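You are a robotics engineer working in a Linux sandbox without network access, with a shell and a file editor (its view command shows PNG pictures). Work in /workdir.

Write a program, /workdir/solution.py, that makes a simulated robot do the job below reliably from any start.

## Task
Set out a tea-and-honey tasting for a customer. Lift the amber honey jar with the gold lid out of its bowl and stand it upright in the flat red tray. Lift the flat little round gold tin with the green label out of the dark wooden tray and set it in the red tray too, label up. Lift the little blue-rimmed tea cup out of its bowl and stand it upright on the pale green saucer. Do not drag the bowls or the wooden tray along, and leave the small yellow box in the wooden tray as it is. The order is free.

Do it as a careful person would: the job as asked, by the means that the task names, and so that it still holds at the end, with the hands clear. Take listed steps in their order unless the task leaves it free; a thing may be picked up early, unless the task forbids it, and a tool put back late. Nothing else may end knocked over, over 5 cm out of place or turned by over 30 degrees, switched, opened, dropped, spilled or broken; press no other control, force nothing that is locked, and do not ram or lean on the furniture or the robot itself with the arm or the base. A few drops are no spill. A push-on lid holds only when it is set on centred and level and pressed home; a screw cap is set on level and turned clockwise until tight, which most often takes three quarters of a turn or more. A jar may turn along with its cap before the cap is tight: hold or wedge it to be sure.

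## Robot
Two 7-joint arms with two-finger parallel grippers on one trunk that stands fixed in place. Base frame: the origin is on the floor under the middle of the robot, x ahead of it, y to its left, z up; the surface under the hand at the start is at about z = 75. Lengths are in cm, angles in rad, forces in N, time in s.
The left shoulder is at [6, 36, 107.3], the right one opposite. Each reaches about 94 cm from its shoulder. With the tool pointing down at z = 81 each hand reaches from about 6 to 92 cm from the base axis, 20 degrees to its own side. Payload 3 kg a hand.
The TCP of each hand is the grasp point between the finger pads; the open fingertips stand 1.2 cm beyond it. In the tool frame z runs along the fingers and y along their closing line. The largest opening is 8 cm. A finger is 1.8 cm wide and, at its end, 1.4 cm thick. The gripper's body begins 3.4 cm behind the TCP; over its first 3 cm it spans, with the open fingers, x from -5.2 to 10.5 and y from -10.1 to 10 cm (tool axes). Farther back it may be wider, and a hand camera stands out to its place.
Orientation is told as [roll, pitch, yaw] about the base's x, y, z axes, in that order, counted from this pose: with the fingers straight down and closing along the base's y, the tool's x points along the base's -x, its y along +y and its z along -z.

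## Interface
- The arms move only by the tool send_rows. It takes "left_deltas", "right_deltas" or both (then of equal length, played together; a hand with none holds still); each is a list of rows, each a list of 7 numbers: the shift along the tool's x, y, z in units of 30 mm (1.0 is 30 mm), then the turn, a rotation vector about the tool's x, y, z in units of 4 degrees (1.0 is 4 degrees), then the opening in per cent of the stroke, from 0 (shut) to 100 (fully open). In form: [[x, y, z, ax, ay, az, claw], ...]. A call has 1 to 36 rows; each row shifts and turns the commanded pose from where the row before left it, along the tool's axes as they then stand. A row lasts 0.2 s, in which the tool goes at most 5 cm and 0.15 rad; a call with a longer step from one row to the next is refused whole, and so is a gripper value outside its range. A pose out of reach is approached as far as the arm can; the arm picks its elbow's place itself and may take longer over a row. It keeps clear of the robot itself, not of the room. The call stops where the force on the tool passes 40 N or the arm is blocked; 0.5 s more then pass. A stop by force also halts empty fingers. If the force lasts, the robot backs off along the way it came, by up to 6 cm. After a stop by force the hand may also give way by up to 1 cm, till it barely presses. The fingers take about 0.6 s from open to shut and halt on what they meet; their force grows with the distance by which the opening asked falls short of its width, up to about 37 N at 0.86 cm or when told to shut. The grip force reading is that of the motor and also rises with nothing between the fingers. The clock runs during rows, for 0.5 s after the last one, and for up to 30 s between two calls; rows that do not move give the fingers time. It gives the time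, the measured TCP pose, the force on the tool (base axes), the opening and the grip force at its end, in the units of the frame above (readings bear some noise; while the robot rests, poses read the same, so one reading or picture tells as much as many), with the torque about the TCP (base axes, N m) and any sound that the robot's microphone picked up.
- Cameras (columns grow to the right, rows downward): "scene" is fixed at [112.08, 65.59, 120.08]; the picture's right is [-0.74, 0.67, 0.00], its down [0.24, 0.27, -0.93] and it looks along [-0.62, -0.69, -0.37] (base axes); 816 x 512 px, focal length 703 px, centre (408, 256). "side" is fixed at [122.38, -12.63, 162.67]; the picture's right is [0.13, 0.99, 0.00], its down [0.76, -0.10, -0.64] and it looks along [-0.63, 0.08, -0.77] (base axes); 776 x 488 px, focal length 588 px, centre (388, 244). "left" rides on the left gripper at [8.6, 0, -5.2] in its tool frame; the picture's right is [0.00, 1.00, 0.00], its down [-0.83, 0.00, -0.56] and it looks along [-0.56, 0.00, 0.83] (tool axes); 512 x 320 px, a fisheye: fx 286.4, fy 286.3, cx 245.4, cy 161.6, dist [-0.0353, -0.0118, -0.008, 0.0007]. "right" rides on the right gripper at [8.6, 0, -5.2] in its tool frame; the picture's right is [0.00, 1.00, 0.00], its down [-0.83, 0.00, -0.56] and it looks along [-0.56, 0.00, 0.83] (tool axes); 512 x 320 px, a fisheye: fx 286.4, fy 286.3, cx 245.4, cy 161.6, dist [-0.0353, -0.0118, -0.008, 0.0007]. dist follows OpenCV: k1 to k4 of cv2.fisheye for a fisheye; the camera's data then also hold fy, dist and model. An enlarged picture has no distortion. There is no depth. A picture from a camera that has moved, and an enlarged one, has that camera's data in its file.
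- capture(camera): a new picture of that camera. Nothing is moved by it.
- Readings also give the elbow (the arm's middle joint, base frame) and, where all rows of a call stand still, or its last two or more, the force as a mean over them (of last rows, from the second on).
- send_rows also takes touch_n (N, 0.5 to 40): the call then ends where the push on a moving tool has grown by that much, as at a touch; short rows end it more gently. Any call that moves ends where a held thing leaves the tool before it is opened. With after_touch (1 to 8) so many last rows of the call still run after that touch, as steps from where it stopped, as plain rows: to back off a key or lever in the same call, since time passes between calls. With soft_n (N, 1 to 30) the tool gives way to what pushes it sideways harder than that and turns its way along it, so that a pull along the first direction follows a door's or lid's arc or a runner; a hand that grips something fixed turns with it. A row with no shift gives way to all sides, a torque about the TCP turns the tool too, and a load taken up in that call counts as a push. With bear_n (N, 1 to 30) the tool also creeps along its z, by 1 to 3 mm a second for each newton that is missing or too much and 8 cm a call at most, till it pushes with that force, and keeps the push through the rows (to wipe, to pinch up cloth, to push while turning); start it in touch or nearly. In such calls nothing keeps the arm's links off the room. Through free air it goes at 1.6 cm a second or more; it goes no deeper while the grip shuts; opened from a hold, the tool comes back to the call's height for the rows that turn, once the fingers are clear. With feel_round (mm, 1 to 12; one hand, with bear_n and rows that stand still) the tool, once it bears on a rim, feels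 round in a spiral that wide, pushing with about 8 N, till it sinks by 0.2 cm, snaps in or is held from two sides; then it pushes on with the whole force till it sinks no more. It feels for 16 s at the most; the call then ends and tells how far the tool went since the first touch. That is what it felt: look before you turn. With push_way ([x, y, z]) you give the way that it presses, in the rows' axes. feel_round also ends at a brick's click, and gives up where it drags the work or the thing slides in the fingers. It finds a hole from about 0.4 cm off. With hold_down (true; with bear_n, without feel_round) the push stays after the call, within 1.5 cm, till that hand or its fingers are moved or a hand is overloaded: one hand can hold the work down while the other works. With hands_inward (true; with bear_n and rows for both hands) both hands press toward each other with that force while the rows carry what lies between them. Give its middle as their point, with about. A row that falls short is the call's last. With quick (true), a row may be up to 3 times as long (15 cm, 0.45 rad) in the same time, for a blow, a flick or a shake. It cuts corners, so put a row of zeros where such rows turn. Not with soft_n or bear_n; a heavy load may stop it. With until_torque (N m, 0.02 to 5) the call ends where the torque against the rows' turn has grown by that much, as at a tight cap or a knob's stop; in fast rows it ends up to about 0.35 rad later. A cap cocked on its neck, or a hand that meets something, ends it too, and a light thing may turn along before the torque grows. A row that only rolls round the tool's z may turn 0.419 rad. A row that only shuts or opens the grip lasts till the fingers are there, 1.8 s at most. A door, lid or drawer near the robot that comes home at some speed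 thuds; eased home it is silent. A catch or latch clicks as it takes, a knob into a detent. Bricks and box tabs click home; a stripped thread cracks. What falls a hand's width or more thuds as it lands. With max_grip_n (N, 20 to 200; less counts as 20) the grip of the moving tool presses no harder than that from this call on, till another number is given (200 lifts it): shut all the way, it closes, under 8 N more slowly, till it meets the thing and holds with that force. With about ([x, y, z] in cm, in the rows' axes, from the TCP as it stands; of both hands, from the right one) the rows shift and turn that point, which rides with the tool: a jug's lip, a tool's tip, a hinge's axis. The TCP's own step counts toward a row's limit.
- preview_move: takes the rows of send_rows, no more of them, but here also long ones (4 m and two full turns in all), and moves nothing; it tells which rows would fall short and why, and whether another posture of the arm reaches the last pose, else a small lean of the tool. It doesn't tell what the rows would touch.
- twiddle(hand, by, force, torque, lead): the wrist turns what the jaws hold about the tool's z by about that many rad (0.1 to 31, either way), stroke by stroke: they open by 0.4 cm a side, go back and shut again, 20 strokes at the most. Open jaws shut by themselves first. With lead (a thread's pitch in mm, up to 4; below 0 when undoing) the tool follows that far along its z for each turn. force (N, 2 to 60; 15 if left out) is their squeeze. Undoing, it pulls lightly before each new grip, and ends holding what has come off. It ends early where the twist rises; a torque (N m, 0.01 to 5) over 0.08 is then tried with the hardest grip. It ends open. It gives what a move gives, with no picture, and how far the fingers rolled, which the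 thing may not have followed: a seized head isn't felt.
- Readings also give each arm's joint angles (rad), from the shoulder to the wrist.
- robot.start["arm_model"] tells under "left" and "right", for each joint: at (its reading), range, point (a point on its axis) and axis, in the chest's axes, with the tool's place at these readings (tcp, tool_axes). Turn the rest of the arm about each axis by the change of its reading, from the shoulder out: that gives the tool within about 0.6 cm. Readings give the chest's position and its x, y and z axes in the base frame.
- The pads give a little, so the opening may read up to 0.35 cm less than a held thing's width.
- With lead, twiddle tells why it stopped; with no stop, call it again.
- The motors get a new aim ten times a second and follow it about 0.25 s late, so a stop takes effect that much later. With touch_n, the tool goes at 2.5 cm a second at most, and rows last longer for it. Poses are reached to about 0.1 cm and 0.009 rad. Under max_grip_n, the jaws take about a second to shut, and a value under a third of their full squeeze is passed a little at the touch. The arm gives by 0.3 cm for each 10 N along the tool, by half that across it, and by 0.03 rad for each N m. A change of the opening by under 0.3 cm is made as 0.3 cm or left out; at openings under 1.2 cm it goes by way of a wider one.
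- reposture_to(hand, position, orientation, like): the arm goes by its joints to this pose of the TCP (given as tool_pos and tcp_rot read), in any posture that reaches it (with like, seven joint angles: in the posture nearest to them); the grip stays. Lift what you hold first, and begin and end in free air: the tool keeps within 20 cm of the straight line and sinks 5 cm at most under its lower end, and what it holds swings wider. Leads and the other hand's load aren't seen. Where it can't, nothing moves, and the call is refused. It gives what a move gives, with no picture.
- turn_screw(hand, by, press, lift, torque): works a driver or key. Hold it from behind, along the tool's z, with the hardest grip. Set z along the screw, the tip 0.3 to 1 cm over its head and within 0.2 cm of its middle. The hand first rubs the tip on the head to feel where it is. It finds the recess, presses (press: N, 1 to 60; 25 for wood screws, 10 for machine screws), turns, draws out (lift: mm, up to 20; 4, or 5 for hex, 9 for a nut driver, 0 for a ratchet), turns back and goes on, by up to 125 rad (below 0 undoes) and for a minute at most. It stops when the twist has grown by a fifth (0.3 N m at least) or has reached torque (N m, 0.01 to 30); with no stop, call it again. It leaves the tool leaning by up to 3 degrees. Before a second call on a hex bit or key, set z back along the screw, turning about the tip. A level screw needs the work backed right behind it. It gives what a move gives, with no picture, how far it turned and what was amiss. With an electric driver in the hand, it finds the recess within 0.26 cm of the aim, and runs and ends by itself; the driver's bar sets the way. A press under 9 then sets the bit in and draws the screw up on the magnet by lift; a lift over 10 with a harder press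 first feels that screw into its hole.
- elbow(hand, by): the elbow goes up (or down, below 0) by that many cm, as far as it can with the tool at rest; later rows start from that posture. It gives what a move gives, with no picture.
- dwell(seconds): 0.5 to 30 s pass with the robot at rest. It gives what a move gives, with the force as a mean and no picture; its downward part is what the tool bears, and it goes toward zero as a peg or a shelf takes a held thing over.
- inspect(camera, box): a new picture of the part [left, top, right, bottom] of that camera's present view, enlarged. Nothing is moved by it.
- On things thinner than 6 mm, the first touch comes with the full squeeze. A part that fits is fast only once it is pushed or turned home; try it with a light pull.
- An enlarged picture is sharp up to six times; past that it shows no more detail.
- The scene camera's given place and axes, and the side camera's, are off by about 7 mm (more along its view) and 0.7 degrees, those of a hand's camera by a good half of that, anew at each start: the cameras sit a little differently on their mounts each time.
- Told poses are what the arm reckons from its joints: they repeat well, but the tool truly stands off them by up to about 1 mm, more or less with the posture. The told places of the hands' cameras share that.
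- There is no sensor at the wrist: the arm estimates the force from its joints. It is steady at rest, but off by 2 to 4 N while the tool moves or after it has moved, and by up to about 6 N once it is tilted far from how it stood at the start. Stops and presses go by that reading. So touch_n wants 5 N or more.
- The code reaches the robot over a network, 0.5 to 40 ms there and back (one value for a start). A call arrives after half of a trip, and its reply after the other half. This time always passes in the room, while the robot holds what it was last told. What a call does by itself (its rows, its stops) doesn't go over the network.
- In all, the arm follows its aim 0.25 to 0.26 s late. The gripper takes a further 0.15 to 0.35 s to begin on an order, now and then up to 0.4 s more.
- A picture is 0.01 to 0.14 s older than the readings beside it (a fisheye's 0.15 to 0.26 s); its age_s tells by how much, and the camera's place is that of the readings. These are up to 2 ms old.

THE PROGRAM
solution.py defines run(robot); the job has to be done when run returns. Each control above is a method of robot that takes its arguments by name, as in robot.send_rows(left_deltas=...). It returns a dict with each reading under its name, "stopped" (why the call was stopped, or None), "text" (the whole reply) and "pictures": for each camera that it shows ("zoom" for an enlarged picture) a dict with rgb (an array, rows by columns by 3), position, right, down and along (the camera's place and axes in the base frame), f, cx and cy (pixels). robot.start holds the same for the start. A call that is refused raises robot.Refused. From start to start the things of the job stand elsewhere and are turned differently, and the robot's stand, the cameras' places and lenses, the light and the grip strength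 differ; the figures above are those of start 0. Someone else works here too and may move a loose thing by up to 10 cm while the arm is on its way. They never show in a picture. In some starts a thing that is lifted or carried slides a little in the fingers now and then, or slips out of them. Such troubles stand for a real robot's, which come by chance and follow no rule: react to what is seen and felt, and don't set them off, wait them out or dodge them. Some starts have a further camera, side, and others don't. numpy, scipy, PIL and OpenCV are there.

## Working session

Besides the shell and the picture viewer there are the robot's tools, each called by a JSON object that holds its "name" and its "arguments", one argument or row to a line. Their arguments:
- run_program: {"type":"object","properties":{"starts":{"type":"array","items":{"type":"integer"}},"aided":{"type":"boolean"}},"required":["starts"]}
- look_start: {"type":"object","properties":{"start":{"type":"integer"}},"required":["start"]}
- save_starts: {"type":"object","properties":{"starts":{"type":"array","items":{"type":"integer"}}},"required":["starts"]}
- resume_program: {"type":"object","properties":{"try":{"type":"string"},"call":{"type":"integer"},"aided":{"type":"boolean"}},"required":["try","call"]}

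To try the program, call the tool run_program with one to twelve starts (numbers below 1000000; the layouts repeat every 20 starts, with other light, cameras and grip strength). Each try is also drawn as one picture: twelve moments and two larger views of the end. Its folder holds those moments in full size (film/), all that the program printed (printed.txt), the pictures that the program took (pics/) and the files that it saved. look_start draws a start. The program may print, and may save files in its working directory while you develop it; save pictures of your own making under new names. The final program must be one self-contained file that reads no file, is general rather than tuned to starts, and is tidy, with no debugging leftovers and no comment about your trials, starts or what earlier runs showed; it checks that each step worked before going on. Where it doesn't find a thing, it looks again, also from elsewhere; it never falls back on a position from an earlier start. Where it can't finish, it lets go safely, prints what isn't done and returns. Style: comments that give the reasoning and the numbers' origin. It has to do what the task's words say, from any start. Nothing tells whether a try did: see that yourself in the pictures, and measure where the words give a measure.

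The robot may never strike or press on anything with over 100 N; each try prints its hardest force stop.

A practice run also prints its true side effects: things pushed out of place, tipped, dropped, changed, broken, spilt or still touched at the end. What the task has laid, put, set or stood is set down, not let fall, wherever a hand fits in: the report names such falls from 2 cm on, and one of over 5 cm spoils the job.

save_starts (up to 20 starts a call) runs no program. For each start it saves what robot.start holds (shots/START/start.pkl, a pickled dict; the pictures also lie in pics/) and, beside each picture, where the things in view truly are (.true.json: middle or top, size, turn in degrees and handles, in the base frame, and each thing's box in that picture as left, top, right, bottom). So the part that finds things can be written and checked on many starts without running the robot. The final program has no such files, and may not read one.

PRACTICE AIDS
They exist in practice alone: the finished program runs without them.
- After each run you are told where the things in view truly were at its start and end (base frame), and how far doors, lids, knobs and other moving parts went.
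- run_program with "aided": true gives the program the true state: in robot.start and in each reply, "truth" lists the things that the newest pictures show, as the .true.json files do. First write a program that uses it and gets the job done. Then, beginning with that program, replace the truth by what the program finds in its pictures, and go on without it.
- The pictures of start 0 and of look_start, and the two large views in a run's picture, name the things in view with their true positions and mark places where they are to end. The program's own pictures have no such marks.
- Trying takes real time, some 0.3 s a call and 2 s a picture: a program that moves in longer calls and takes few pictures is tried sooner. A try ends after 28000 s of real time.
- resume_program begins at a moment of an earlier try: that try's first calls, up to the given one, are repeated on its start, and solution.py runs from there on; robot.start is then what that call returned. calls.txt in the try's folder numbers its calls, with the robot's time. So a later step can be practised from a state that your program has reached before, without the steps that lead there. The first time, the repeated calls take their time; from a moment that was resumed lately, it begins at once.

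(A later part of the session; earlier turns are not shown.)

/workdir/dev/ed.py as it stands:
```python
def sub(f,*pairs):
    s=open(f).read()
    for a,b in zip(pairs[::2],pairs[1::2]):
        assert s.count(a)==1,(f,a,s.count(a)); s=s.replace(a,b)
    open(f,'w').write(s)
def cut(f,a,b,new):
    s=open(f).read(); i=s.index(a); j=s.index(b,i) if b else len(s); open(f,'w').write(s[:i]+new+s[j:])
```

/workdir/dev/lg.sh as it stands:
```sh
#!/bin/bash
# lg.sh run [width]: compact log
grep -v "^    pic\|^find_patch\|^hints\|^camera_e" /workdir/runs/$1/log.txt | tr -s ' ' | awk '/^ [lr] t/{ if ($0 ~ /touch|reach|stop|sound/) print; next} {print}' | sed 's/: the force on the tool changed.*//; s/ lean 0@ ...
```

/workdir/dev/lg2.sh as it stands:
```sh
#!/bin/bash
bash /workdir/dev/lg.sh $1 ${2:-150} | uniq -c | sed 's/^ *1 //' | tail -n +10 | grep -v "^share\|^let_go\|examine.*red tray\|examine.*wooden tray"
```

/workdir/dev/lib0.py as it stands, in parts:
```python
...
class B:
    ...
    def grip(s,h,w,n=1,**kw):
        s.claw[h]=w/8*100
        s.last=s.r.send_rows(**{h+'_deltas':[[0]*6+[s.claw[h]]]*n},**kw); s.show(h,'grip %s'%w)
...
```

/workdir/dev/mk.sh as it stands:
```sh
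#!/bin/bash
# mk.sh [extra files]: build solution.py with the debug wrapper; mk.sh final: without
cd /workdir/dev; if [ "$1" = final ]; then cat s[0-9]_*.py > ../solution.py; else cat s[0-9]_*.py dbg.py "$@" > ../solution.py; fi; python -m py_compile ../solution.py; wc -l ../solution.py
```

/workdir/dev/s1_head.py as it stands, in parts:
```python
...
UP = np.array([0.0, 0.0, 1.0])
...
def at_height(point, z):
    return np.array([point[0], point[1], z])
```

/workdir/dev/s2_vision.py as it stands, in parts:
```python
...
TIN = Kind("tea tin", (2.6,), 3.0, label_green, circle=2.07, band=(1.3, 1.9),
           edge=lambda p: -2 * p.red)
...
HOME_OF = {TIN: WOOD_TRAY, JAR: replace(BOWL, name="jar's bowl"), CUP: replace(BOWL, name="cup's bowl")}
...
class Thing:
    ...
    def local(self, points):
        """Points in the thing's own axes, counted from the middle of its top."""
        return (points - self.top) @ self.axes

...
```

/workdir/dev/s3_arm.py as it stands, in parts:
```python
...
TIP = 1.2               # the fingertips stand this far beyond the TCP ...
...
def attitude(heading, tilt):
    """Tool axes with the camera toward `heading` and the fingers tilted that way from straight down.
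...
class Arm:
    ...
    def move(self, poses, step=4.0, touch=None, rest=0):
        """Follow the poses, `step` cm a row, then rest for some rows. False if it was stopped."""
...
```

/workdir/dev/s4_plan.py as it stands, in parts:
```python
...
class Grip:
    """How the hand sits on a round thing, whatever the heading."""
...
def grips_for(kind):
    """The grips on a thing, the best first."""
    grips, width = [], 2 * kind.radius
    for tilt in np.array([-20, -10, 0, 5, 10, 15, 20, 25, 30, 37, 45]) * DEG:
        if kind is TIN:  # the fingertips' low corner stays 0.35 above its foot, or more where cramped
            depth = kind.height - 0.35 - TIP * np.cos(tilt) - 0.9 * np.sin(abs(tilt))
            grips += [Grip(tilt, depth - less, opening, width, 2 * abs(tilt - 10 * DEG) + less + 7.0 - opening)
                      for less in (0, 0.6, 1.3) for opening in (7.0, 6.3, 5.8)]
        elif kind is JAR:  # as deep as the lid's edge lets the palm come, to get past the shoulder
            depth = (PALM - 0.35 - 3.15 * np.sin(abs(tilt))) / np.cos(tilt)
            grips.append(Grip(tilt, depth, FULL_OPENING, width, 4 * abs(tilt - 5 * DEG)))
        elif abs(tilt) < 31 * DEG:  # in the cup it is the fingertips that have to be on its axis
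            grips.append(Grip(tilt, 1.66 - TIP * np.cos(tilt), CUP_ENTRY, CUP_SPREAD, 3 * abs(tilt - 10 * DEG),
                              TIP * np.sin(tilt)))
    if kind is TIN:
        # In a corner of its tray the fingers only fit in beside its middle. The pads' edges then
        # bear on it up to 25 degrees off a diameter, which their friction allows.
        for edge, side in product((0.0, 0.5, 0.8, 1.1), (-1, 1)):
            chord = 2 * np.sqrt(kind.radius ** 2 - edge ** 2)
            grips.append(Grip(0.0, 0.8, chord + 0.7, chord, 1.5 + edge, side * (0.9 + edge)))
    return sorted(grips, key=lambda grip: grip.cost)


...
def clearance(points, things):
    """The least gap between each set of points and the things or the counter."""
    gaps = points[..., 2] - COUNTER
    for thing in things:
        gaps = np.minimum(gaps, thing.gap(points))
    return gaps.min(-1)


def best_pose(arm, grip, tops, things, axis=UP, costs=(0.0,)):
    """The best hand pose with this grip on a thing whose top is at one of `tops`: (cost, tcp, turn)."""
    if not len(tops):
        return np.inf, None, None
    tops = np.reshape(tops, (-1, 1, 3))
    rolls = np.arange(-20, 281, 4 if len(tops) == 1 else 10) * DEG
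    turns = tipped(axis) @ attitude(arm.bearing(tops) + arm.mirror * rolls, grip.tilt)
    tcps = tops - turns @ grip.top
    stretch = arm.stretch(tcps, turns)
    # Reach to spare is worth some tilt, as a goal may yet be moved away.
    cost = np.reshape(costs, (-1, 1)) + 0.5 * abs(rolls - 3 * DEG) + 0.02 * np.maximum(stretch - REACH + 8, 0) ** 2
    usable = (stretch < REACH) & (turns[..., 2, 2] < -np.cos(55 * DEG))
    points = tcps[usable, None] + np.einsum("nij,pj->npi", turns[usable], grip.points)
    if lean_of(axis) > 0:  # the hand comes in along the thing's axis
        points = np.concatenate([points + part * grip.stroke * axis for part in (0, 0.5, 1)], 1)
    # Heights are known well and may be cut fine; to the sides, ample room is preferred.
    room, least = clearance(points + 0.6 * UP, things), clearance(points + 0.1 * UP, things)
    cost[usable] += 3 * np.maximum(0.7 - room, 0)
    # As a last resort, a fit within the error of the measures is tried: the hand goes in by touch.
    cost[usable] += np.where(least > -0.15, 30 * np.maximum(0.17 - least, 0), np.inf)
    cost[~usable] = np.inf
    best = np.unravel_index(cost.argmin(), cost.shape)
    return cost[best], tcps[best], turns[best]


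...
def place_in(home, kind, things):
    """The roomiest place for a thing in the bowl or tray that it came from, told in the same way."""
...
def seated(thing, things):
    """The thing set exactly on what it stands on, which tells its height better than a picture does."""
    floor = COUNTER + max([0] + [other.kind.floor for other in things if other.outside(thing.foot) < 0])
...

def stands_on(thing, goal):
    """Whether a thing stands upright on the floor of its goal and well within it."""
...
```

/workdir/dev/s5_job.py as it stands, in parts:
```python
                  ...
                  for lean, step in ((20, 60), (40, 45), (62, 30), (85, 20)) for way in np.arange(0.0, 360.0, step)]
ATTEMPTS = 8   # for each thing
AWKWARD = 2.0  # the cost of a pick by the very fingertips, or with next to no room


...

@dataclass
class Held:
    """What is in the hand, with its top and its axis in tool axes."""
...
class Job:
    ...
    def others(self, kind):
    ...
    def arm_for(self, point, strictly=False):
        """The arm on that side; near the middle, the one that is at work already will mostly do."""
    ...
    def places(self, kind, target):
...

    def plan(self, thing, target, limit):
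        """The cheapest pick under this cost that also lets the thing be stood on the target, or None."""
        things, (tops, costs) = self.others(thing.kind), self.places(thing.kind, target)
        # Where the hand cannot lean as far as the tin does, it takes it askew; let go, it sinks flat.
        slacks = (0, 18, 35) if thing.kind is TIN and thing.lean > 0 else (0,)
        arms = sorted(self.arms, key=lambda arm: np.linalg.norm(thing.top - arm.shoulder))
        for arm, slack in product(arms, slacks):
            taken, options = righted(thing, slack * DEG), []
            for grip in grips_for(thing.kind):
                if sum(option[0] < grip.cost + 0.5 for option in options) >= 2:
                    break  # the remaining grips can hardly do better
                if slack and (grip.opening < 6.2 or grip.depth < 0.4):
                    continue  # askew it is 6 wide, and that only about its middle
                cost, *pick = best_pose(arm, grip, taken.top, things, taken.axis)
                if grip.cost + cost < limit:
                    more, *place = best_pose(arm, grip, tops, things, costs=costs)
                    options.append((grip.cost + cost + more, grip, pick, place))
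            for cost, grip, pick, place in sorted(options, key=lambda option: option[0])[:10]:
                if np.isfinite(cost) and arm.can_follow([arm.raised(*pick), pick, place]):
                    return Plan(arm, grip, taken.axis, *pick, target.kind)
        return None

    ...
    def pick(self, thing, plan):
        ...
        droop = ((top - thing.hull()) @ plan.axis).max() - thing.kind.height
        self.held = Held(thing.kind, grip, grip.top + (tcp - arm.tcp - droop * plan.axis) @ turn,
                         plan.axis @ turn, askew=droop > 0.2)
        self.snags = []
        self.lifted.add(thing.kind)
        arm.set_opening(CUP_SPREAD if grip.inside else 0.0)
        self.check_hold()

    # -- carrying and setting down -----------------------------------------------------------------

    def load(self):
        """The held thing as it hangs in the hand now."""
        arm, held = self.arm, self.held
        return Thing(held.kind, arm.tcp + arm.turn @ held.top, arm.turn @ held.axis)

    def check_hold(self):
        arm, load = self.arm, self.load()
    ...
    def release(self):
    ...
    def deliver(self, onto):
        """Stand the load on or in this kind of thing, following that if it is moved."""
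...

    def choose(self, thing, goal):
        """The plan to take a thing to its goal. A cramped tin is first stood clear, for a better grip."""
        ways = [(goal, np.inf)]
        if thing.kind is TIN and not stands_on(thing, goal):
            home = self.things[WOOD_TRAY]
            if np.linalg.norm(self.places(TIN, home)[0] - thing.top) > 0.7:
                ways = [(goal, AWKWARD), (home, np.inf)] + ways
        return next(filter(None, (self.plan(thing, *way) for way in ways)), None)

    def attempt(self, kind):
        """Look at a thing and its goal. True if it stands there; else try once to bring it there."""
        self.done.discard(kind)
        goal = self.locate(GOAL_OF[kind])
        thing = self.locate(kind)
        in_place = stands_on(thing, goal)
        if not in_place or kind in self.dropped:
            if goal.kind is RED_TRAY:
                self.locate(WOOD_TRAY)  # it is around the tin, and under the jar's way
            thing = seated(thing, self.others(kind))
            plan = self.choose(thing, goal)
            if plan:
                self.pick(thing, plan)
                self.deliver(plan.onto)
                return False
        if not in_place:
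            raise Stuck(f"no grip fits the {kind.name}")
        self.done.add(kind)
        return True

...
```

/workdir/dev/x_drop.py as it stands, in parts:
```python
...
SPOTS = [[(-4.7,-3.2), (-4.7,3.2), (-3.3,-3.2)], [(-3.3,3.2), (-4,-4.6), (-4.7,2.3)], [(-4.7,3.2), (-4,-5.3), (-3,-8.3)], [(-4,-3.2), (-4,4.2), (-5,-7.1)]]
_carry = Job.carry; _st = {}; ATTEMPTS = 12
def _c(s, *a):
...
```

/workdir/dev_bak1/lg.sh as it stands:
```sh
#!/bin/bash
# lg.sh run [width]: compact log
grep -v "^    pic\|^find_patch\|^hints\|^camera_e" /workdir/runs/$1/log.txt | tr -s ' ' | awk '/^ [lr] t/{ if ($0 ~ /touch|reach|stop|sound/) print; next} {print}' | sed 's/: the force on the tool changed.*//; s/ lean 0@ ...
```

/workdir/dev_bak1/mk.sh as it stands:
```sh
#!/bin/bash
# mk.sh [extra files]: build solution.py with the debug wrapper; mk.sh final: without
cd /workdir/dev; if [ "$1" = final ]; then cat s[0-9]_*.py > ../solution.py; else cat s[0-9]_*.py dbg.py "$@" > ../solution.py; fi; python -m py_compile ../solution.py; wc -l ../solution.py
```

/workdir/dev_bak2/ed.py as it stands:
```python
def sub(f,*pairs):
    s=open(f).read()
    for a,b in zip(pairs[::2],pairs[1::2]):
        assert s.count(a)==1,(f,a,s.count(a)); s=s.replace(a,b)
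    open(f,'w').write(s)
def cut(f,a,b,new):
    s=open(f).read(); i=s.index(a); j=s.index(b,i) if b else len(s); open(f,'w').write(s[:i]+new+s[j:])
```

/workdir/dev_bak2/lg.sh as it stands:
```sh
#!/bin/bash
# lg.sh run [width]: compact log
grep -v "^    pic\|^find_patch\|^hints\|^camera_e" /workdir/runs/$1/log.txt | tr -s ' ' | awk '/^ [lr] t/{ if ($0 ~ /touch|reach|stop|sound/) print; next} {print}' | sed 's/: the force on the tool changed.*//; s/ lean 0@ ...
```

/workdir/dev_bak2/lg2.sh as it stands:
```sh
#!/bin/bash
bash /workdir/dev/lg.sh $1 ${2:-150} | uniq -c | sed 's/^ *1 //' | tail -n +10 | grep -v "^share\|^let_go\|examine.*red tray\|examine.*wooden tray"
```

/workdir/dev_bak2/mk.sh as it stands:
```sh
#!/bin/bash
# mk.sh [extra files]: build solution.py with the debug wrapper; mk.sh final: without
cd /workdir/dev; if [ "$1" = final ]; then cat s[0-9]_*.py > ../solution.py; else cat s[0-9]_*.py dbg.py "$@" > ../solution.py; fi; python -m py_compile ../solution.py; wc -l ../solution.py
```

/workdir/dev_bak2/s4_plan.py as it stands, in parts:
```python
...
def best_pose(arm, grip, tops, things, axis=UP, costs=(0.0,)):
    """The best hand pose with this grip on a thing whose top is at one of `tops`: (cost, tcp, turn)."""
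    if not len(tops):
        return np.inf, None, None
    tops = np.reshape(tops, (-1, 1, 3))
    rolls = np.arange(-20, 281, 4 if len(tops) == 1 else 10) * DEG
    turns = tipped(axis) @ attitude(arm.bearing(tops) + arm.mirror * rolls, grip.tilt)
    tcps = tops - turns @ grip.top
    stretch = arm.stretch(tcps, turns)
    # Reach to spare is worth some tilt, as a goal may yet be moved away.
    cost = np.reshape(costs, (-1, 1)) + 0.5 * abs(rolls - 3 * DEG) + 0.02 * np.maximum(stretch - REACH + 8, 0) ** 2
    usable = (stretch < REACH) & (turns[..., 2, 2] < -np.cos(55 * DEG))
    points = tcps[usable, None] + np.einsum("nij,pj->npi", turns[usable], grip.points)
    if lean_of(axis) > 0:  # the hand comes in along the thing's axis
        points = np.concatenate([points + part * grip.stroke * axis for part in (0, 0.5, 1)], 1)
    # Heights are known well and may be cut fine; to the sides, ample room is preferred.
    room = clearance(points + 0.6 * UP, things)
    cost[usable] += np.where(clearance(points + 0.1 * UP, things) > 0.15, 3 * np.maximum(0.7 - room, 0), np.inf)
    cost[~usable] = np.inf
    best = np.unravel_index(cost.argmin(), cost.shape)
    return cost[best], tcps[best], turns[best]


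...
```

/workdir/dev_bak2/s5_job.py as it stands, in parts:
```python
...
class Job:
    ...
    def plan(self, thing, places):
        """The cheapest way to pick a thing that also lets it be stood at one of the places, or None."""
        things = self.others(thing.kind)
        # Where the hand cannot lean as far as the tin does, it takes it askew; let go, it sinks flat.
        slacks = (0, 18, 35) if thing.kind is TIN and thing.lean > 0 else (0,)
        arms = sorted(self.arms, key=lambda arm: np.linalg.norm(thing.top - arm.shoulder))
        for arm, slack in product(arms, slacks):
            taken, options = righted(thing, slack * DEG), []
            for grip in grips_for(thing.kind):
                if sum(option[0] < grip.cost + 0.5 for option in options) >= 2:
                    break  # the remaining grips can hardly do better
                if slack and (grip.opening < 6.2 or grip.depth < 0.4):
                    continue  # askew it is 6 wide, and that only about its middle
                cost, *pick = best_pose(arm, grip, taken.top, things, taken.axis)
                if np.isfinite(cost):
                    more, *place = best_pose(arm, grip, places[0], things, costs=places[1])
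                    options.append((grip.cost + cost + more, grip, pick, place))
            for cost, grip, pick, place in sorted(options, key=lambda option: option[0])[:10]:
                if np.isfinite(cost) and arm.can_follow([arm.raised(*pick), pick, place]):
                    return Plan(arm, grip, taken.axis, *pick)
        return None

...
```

```bash
cd /workdir/dev; python - <<'E'
from ed import *
cut('s4_plan.py','    if kind is TIN:\n        # In a corner','    return sorted(grips','')
sub('s4_plan.py','''    room, least = clearance(points + 0.6 * UP, things), clearance(points + 0.1 * UP, things)
    cost[usable] += 3 * np.maximum(0.7 - room, 0)
    # As a last resort, a fit within the error of the measures is tried: the hand goes in by touch.
    cost[usable] += np.where(least > -0.15, 30 * np.maximum(0.17 - least, 0), np.inf)
''','''    room = clearance(points + 0.6 * UP, things)
    cost[usable] += np.where(clearance(points + 0.1 * UP, things) > 0.15, 3 * np.maximum(0.7 - room, 0), np.inf)
''','''@dataclass
class Plan:''','''# Only the tin's top 0.4 stands above its tray's rim: too little to carry it by, enough to slide it.
PINCH = Grip(0.0, 0.42 - TIP, 6.2, 2 * TIN.radius, 0.0)


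@dataclass
class Plan:''')
cut('s5_job.py','    def choose(self','    def attempt(','''    def bring(self, thing, goal):
        """Bring a thing to its goal, or at least to where it is easier to grip. False if there is no way."""
        home = self.things[HOME_OF[thing.kind]]
        if thing.kind is TIN and stands_on(thing, home) and abs(home.local(thing.top)[1]) > 0.9:
            self.draw_clear(thing, home)
            return True
        plan = self.plan(thing, goal)
        if not plan and thing.lean > 0:
            plan = self.plan(thing, home)
        if plan:
            self.pick(thing, plan)
            self.deliver(plan.onto)
        return bool(plan)

''')
sub('s5_job.py','''            thing = seated(thing, self.others(kind))
            plan = self.choose(thing, goal)
            if plan:
                self.pick(thing, plan)
                self.deliver(plan.onto)
                return False
''','''            if self.bring(seated(thing, self.others(kind)), goal):
                return False
''','ATTEMPTS = 8   # for each thing\nAWKWARD = 2.0  # the cost of a pick by the very fingertips, or with next to no room\n','ATTEMPTS = 8  # for each thing\n',
'''    def plan(self, thing, target, limit):
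        """The cheapest pick under this cost that also lets the thing be stood on the target, or None."""''','''    def plan(self, thing, target):
        """The cheapest way to pick a thing that also lets it be stood on the target, or None."""''',
'if grip.cost + cost < limit:','if np.isfinite(cost):',
'''    # -- carrying and setting down''','''    def draw_clear(self, tin, tray):
        """Slide the tin away from its tray's long wall, where no finger fits in beside it."""
        arm = self.arm_for(tin.top, strictly=True)
        turn = attitude(tray.yaw, 0.0)  # closing across the tray, the fingers keep off the box
        self.pick(tin, Plan(arm, PINCH, UP, tin.top - turn @ PINCH.top, turn, tray.kind))
        way = at_height(self.places(TIN, tray)[0][0] - tin.top, 0)
        arm.move([(arm.tcp + by, turn) for by in (0.25 * UP, 0.25 * UP + way, way)], step=0.5)
        self.check_hold()
        self.release()

    # -- carrying and setting down''')
cut('x_drop.py','SPOTS = ','_carry = ','SPOTS = [[(-4.7,-3.2), (-4.7,3.2), (-4,-5.8)], [(-3.3,3.2), (-4.7,-1.2), (-4,-5.4)], [(-4.7,3.2), (-3.3,-3.2), (-6.6,0)], [(-4,-2.4), (-4.5, 0.8), (-4,-3.9)]]\n')
E
./mk.sh x_drop.py
```

```text
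1310 ../solution.py
```

{"name": "run_program", "arguments": {
  "starts": [28,25,21,27],
  "aided": true
}}

```text
start 28: the program ran to its end; ended at 160 s after 126 calls; force stops 0; side effects: none; picture: runs/020_start28/film.png
truly, at the start (base frame, cm): honey jar middle [74.0, 29.3, 81.6], turned -90.0 degrees; void card tray bed top [74.0, -10.0, 75.4], turned -90.0 degrees; sample tea tin middle [70.0, 12.3, 76.9], turned -90.0 degrees; tea cup middle [71.0, -30.7, 77.8], turned -90.0 degrees; saucer middle [73.5, -52.7, 75.6], turned 99.0 degrees; tea sample box middle [77.3, 12.3, 77.6], turned -90.0 degrees; tea bowl middle [71.0, -30.7, 77.9], turned -90.0 degrees; void card tray middle [74.0, -10.0, 75.6], turned -90.0 degrees
truly, at the end (base frame, cm): honey jar middle [74.0, 29.3, 81.6], turned -90.0 degrees; void card tray bed top [74.0, -10.0, 75.4], turned -90.0 degrees; sample tea tin middle [74.0, -12.9, 76.9], turned -131.0 degrees; tea cup middle [71.0, -30.7, 77.8], turned -90.0 degrees; saucer middle [73.5, -52.7, 75.6], turned 99.0 degrees; tea sample box middle [77.7, 12.3, 77.6], turned -93.0 degrees; void card tray middle [74.0, -10.0, 75.6], turned -90.0 degrees; tea bowl middle [71.0, -30.7, 77.9], turned -90.0 degrees; tea carton middle [93.0, -16.0, 77.5], turned -97.0 degrees; open gift box front flap middle [96.2, 7.0, 91.2], turned to 100.0 degrees (shut 0.0, open 170.0); tin tray middle [74.0, 12.3, 76.5], turned -90.0 degrees; tea carton middle [105.0, -16.0, 77.5], turned -94.0 degrees; weighing bowl middle [95.0, -46.0, 77.6], turned -90.0 degrees; open gift box middle [103.0, 7.0, 81.5], turned -90.0 degrees; bamboo tea scoop middle [100.0, -33.0, 76.0], turned -90.0 degrees; open gift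 box rear flap middle [109.8, 7.0, 91.2], turned to 100.0 degrees (shut 0.0, open 170.0)
truly, parts that move: open gift box front flap turns from 0 (shut) to 170 (open) degrees: 100 at the start, 100 to 100 on the way, 100 at the end; open gift box rear flap turns from 0 (shut) to 170 (open) degrees: 100 at the start, 100 to 100 on the way, 100 at the end

start 25: the program ran to its end; ended at 278 s after 214 calls; force stops 0; side effects: none; picture: runs/020_start25/film.png
truly, at the start (base frame, cm): honey jar middle [74.0, 34.3, 81.6], turned -90.0 degrees; void card tray bed top [74.0, -5.0, 75.4], turned -90.0 degrees; sample tea tin middle [70.0, 17.3, 76.9], turned -90.0 degrees; tea cup middle [71.0, -25.7, 77.8], turned -90.0 degrees; saucer middle [66.9, -58.4, 75.6], turned -119.0 degrees; tea sample box middle [77.3, 17.3, 77.6], turned -90.0 degrees; tin tray middle [74.0, 17.3, 76.5], turned -90.0 degrees; tea bowl middle [74.0, 34.3, 77.9], turned -90.0 degrees; tea bowl middle [71.0, -25.7, 77.9], turned -90.0 degrees; open gift box front flap middle [96.2, 12.0, 91.2], turned to 100.0 degrees (shut 0.0, open 170.0); void card tray middle [74.0, -5.0, 75.6], turned -90.0 degrees; tea box sleeve middle [92.0, 35.0, 75.1], turned -92.0 degrees
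truly, at the end (base frame, cm): honey jar middle [74.0, 34.3, 81.6], turned -90.0 degrees; void card tray bed top [74.0, -5.0, 75.4], turned -90.0 degrees; sample tea tin middle [74.0, -9.4, 76.9], turned 125.0 degrees; tea cup middle [71.0, -25.7, 77.8], turned -90.0 degrees; saucer middle [66.9, -58.4, 75.6], turned -119.0 degrees; tea sample box middle [77.4, 17.2, 77.6], turned -90.0 degrees; void card tray middle [74.0, -5.0, 75.6], turned -90.0 degrees; tea carton middle [93.0, -11.0, 77.5], turned -97.0 degrees; tea bowl middle [71.0, -25.7, 77.9], turned -90.0 degrees; open gift box front flap middle [96.2, 12.0, 91.2], turned to 100.0 degrees (shut 0.0, open 170.0); tea bowl middle [74.0, 34.3, 77.9], turned -90.0 degrees; tin tray middle [74.1, 17.3, 76.5], turned -90.0 degrees; tea carton middle [105.0, -11.0, 77.5], turned -94.0 degrees; bamboo tea scoop middle [100.0, -28.0, 76.0], turned -90.0 degrees; open gift box middle [103.0, 12.0, 81.5], turned -90.0 degrees; open gift box rear flap middle [109.8, 12.0, 91.2], turned to 100.0 degrees (shut 0.0, open 170.0)
truly, parts that move: open gift box front flap turns from 0 (shut) to 170 (open) degrees: 100 at the start, 100 to 100 on the way, 100 at the end; open gift box rear flap turns from 0 (shut) to 170 (open) degrees: 100 at the start, 100 to 100 on the way, 100 at the end

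start 21: the program ran to its end; ended at 270 s after 210 calls; force stops 0; side effects: farm puck tipped; picture: runs/020_start21/film.png
truly, at the start (base frame, cm): honey jar middle [74.0, 39.4, 81.6], turned -90.0 degrees; void card tray bed top [74.0, 0.0, 75.4], turned -90.0 degrees; sample tea tin middle [70.0, 22.3, 76.9], turned -90.0 degrees; tea cup middle [71.0, -20.6, 77.8], turned -90.0 degrees; saucer middle [70.6, -54.7, 75.6], turned -80.0 degrees; tea sample box middle [77.3, 22.3, 77.6], turned -90.0 degrees; tea bowl middle [71.0, -20.6, 77.9], turned -90.0 degrees; tin tray middle [74.0, 22.3, 76.5], turned -90.0 degrees; tea bowl middle [74.0, 39.4, 77.9], turned -90.0 degrees; open gift box front flap middle [96.2, 17.0, 91.2], turned to 100.0 degrees (shut 0.0, open 170.0); void card tray middle [74.0, 0.0, 75.6], turned -90.0 degrees; weighing bowl middle [95.0, -36.0, 77.6], turned -90.0 degrees; tea box sleeve middle [92.0, 40.0, 75.1], turned -92.0 degrees
truly, at the end (base frame, cm): honey jar middle [74.0, 39.4, 81.6], turned -90.0 degrees; void card tray bed top [74.0, 0.0, 75.4], turned -90.0 degrees; sample tea tin middle [71.3, 22.2, 78.0], turned -90.0 degrees; tea cup middle [71.0, -20.6, 77.8], turned -90.0 degrees; saucer middle [70.6, -54.7, 75.6], turned -80.0 degrees; tea sample box middle [77.5, 22.4, 77.6], turned -90.0 degrees; tea tin lid middle [103.0, -49.0, 85.1], turned -90.0 degrees; weighing bowl middle [95.0, -36.0, 77.6], turned -90.0 degrees; tea tin middle [103.0, -49.0, 80.3], turned -90.0 degrees; air conditioner remote minus key middle [92.0, -61.1, 76.8], slid to -0.0 (shut 0.0, open 0.2); tea bowl middle [74.0, 39.4, 77.9], turned -90.0 degrees; air conditioner remote plus key middle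 [94.4, -62.2, 76.8], slid to -0.0 (shut 0.0, open 0.2); air conditioner remote power key middle [96.7, -63.3, 76.8], slid to -0.0 (shut 0.0, open 0.2); tea scale tare key middle [107.2, -39.4, 77.8], slid to -0.0 (shut 0.0, open 0.2); air conditioner remote middle [96.0, -63.0, 75.8], turned -115.0 degrees; tin tray middle [74.0, 22.4, 76.5], turned -90.0 degrees
truly, parts that move: open gift box front flap turns from 0 (shut) to 170 (open) degrees: 100 at the start, 100 to 100 on the way, 100 at the end; open gift box rear flap turns from 0 (shut) to 170 (open) degrees: 100 at the start, 100 to 100 on the way, 100 at the end; air conditioner remote minus key slides from 0 (shut) to 2 (open) mm: -0 at the start, -0 to -0 on the way, -0 at the end; air conditioner remote plus key slides from 0 (shut) to 2 (open) mm: -0 at the start, -0 to -0 on the way, -0 at the end; tea scale tare key slides from 0 (shut) to 2 (open) mm: -0 at the start, -0 to -0 on the way, -0 at the end; air conditioner remote power key slides from 0 (shut) to 2 (open) mm: -0 at the start, -0 to -0 on the way, -0 at the end

start 27: the program ran to its end; ended at 176 s after 138 calls; force stops 0; side effects: farm puck tipped; picture: runs/020_start27/film.png
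truly, at the start (base frame, cm): honey jar middle [79.0, 39.3, 81.6], turned -90.0 degrees; void card tray bed top [79.0, 0.0, 75.4], turned -90.0 degrees; sample tea tin middle [75.0, 22.3, 76.9], turned -90.0 degrees; tea cup middle [76.0, -20.7, 77.8], turned -90.0 degrees; saucer middle [82.4, -57.4, 75.6], turned 129.0 degrees; tea sample box middle [82.3, 22.3, 77.6], turned -90.0 degrees; tea bowl middle [76.0, -20.7, 77.9], turned -90.0 degrees; tin tray middle [79.0, 22.3, 76.5], turned -90.0 degrees; void card tray middle [79.0, 0.0, 75.6], turned -90.0 degrees; tea bowl middle [79.0, 39.3, 77.9], turned -90.0 degrees; weighing bowl middle [100.0, -36.0, 77.6], turned -90.0 degrees
truly, at the end (base frame, cm): honey jar middle [79.0, 39.3, 81.6], turned -90.0 degrees; void card tray bed top [79.0, 0.0, 75.4], turned -90.0 degrees; sample tea tin middle [75.4, 20.3, 77.9], turned 178.0 degrees; tea cup middle [76.0, -20.7, 77.8], turned -90.0 degrees; saucer middle [82.4, -57.4, 75.6], turned 129.0 degrees; tea sample box middle [82.4, 22.3, 77.6], turned -90.0 degrees; tin tray middle [79.0, 22.3, 76.5], turned -90.0 degrees; open gift box front flap middle [101.2, 17.0, 91.2], turned to 100.0 degrees (shut 0.0, open 170.0); tea bowl middle [79.0, 39.3, 77.9], turned -90.0 degrees; void card tray middle [79.0, 0.0, 75.6], turned -90.0 degrees; tea bowl middle [76.0, -20.7, 77.9], turned -90.0 degrees; tea box sleeve middle [97.0, 40.0, 75.1], turned -92.0 degrees; open gift box middle [108.0, 17.0, 81.5], turned -90.0 degrees; open gift box rear flap middle [114.8, 17.0, 91.2], turned to 100.0 degrees (shut 0.0, open 170.0); tea box sleeve middle [104.5, 39.6, 75.1], turned -92.0 degrees; weighing bowl middle [100.0, -36.0, 77.6], turned -90.0 degrees
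truly, parts that move: open gift box front flap turns from 0 (shut) to 170 (open) degrees: 100 at the start, 100 to 100 on the way, 100 at the end; air conditioner remote minus key slides from 0 (shut) to 2 (open) mm: -0 at the start, -0 to -0 on the way, -0 at the end; open gift box rear flap turns from 0 (shut) to 170 (open) degrees: 100 at the start, 100 to 100 on the way, 100 at the end
```

```bash
cd /workdir; for s in 28 25 21 27; do echo "=== $s"; dev/lg2.sh 020_start$s 130 | grep "DROP\|PRINT\|^plan\|^examine\|T box\|T wood\|left the\|tilt [1-9][0-9]" | grep -v "not in the fingers" | tail -n +4| head -40; done
```

```text
=== 28
 l t 44.8 n 3 [70.02, 12.35, 80.97] F [-1.0, -1.6, 1.6] w 1.9 g 0.0 q6 0.05 STOP 3 (left hand): the held thing left the tool; the 
examine -> <tea tin [69.97 12.36 78.42]> (1.1s)
plan -> [left G(25 d1.18 o7.0 a0.0) [69.97 12.36 77.22] R(h-16 t25) ax0 red tray]
DROP
 T box [77.7, 12.3, 77.6] tilt 0 z [75.4, 79.9] yaw -93.0
examine -> <tea tin [71.07 14.32 78.41]> (1.1s)
examine -> <tea tin [70.3 12.58 78.41]> (1.1s)
plan -> [left G(25 d1.18 o7.0 a0.0) [70.3 12.58 77.22] R(h-16 t25) ax0 red tray]
 l t 117.2 n 3 [70.3, 12.46, 80.93] F [-1.1, -1.8, 1.3] w 4.05 g 0.1 q6 0.07 STOP 3 (left hand): the held thing left the tool; the
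examine -> <tea tin [71.34 13.08 78.44]> (1.1s)
plan -> [left G(25 d1.18 o6.3 a0.0) [71.34 13.08 77.22] R(h1 t25) ax0 red tray] (1.4s)
examine -> <tea tin [ 73.95 -12.82 78.38]> (1.1s)
=== 25
DROP
examine -> <tea tin [70.6 20.81 78.2 ]> (1.2s)
 T box [77.4, 16.9, 77.6] tilt 0 z [75.4, 79.9] yaw -90.0
 T wood [74.1, 17.0, 76.5] tilt 0 z [75.0, 78.0] yaw -90.0
 T box [77.4, 17.3, 77.6] tilt 0 z [75.4, 79.9] yaw -90.0
 T wood [74.2, 17.4, 76.5] tilt 0 z [75.0, 78.0] yaw -90.0
examine -> <tea tin [70.11 17.3 78.21]> (1.2s)
plan -> [left G(20 d1.21 o7.0 a0.0) [70.11 17.3 77.19] R(h-8 t20) ax0 red tray]
DROP
examine -> <tea tin [69.3 16.4 78.23]> (1.1s)
examine -> <tea tin [70.19 17.17 78.2 ]> (1.2s)
plan -> [left G(20 d1.21 o7.0 a0.0) [70.19 17.17 77.19] R(h-0 t20) ax0 red tray]
DROP
 T tin [69.3, 14.2, 78.0] tilt 88 z [74.2, 81.7] yaw 132.0
examine -> None
examine -> <tea tin [70.32 15.06 77.97] lean 89@39> (3.0s)
plan -> [left G(45 d0.57 o6.3 a0.0) [69.75 14.59 78.49] R(h21 t21) ax54 red tray] (1.0s)
PRINT Looking again, as the tea tin does not show where it was.
examine -> <tea tin [70.32 15.23 77.95] lean 89@39> (2.3s)
plan -> [left G(45 d0.57 o6.3 a0.0) [69.74 14.76 78.47] R(h22 t21) ax54 red tray] (1.0s)
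 T tin [69.2, 14.1, 82.9] tilt 88 z [79.2, 86.6] yaw 130.0
 T tin [70.9, 7.3, 81.9] tilt 33 z [78.6, 85.2] yaw 155.0
 T tin [72.5, -1.0, 80.0] tilt 34 z [76.7, 83.3] yaw 138.0
 T tin [73.9, -8.0, 80.0] tilt 34 z [76.7, 83.3] yaw 123.0
 T tin [73.9, -8.0, 78.0] tilt 33 z [74.8, 81.3] yaw 123.0
examine -> <tea tin [72.84 -7.66 78.21]> (1.1s)
plan -> [right G(10 d1.31 o7.0 a0.0) [72.84 -7.66 77.09] R(h19 t10) ax0 red tray]
examine -> <tea tin [73.98 -9.39 78.3 ]> (1.5s)
=== 21
PRINT Looking again, as the tea tin does not show where it was.
examine -> <tea tin [69.25 25.31 78.31]> (1.1s)
examine -> <tea tin [69.92 22.09 78.35]> (1.2s)
plan -> [left G(15 d1.26 o7.0 a0.0) [69.92 22.09 77.14] R(h-4 t15) ax0 red tray]
DROP
examine -> <tea tin [68.94 25.61 78.36]> (1.1s)
examine -> <tea tin [69.89 22.28 78.32]> (1.2s)
plan -> [left G(15 d1.26 o7.0 a0.0) [69.89 22.28 77.14] R(h-8 t15) ax0 red tray]
DROP
examine -> <tea tin [70.56 19.16 78.35]> (1.2s)
examine -> <tea tin [69.88 22.33 78.32]> (1.1s)
plan -> [left G(15 d1.26 o7.0 a0.0) [69.88 22.33 77.14] R(h-8 t15) ax0 red tray]
DROP
 T tin [71.3, 22.2, 78.0] tilt 88 z [74.9, 81.1] yaw -90.0
 T box [77.5, 22.4, 77.6] tilt 0 z [75.4, 79.9] yaw -90.0
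PRINT Leaving the tea tin for now, as the tea tin was not found.
PRINT Not done: the tea tin does not stand on the red tray.
=== 27
DROP
examine -> <tea tin [76.06 20.6 78.3 ]> (1.2s)
examine -> <tea tin [75.24 22.42 78.27]> (1.1s)
plan -> [left G(25 d1.18 o7.0 a0.0) [75.24 22.42 77.22] R(h-7 t25) ax0 red tray]
DROP
examine -> <tea tin [74.85 23.62 78.29]> (1.1s)
examine -> <tea tin [75.21 22.41 78.28]> (1.3s)
plan -> [left G(25 d1.18 o7.0 a0.0) [75.21 22.41 77.22] R(h-7 t25) ax0 red tray]
DROP
 T tin [75.4, 20.3, 77.9] tilt 88 z [74.8, 81.0] yaw 178.0
examine -> None
examine -> <tea tin [75.81 21.9 77.94] lean 88@77> (2.8s)
plan -> None (1.4s)
plan -> None (1.3s)
PRINT Leaving the tea tin for now, as no grip fits the tea tin.
PRINT Not done: the tea tin does not stand on the red tray.
```

```bash
cd /workdir/dev; sed -i 's/0.42 - TIP/0.37 - TIP/' s4_plan.py; ./mk.sh
cat > sm.sh <<'E'
#!/bin/bash
# sm.sh NNN: one-glance summary of each start in a run
for d in /workdir/runs/$1_start*; do echo "== $(basename $d)"; grep -h "PRINT\|left the tool\|Traceback\|preview" $d/log.txt | cut -c1-${2:-130} | uniq -c | sed 's/^ *1 //'; done
E
chmod +x sm.sh
```

```text
1296 ../solution.py
```

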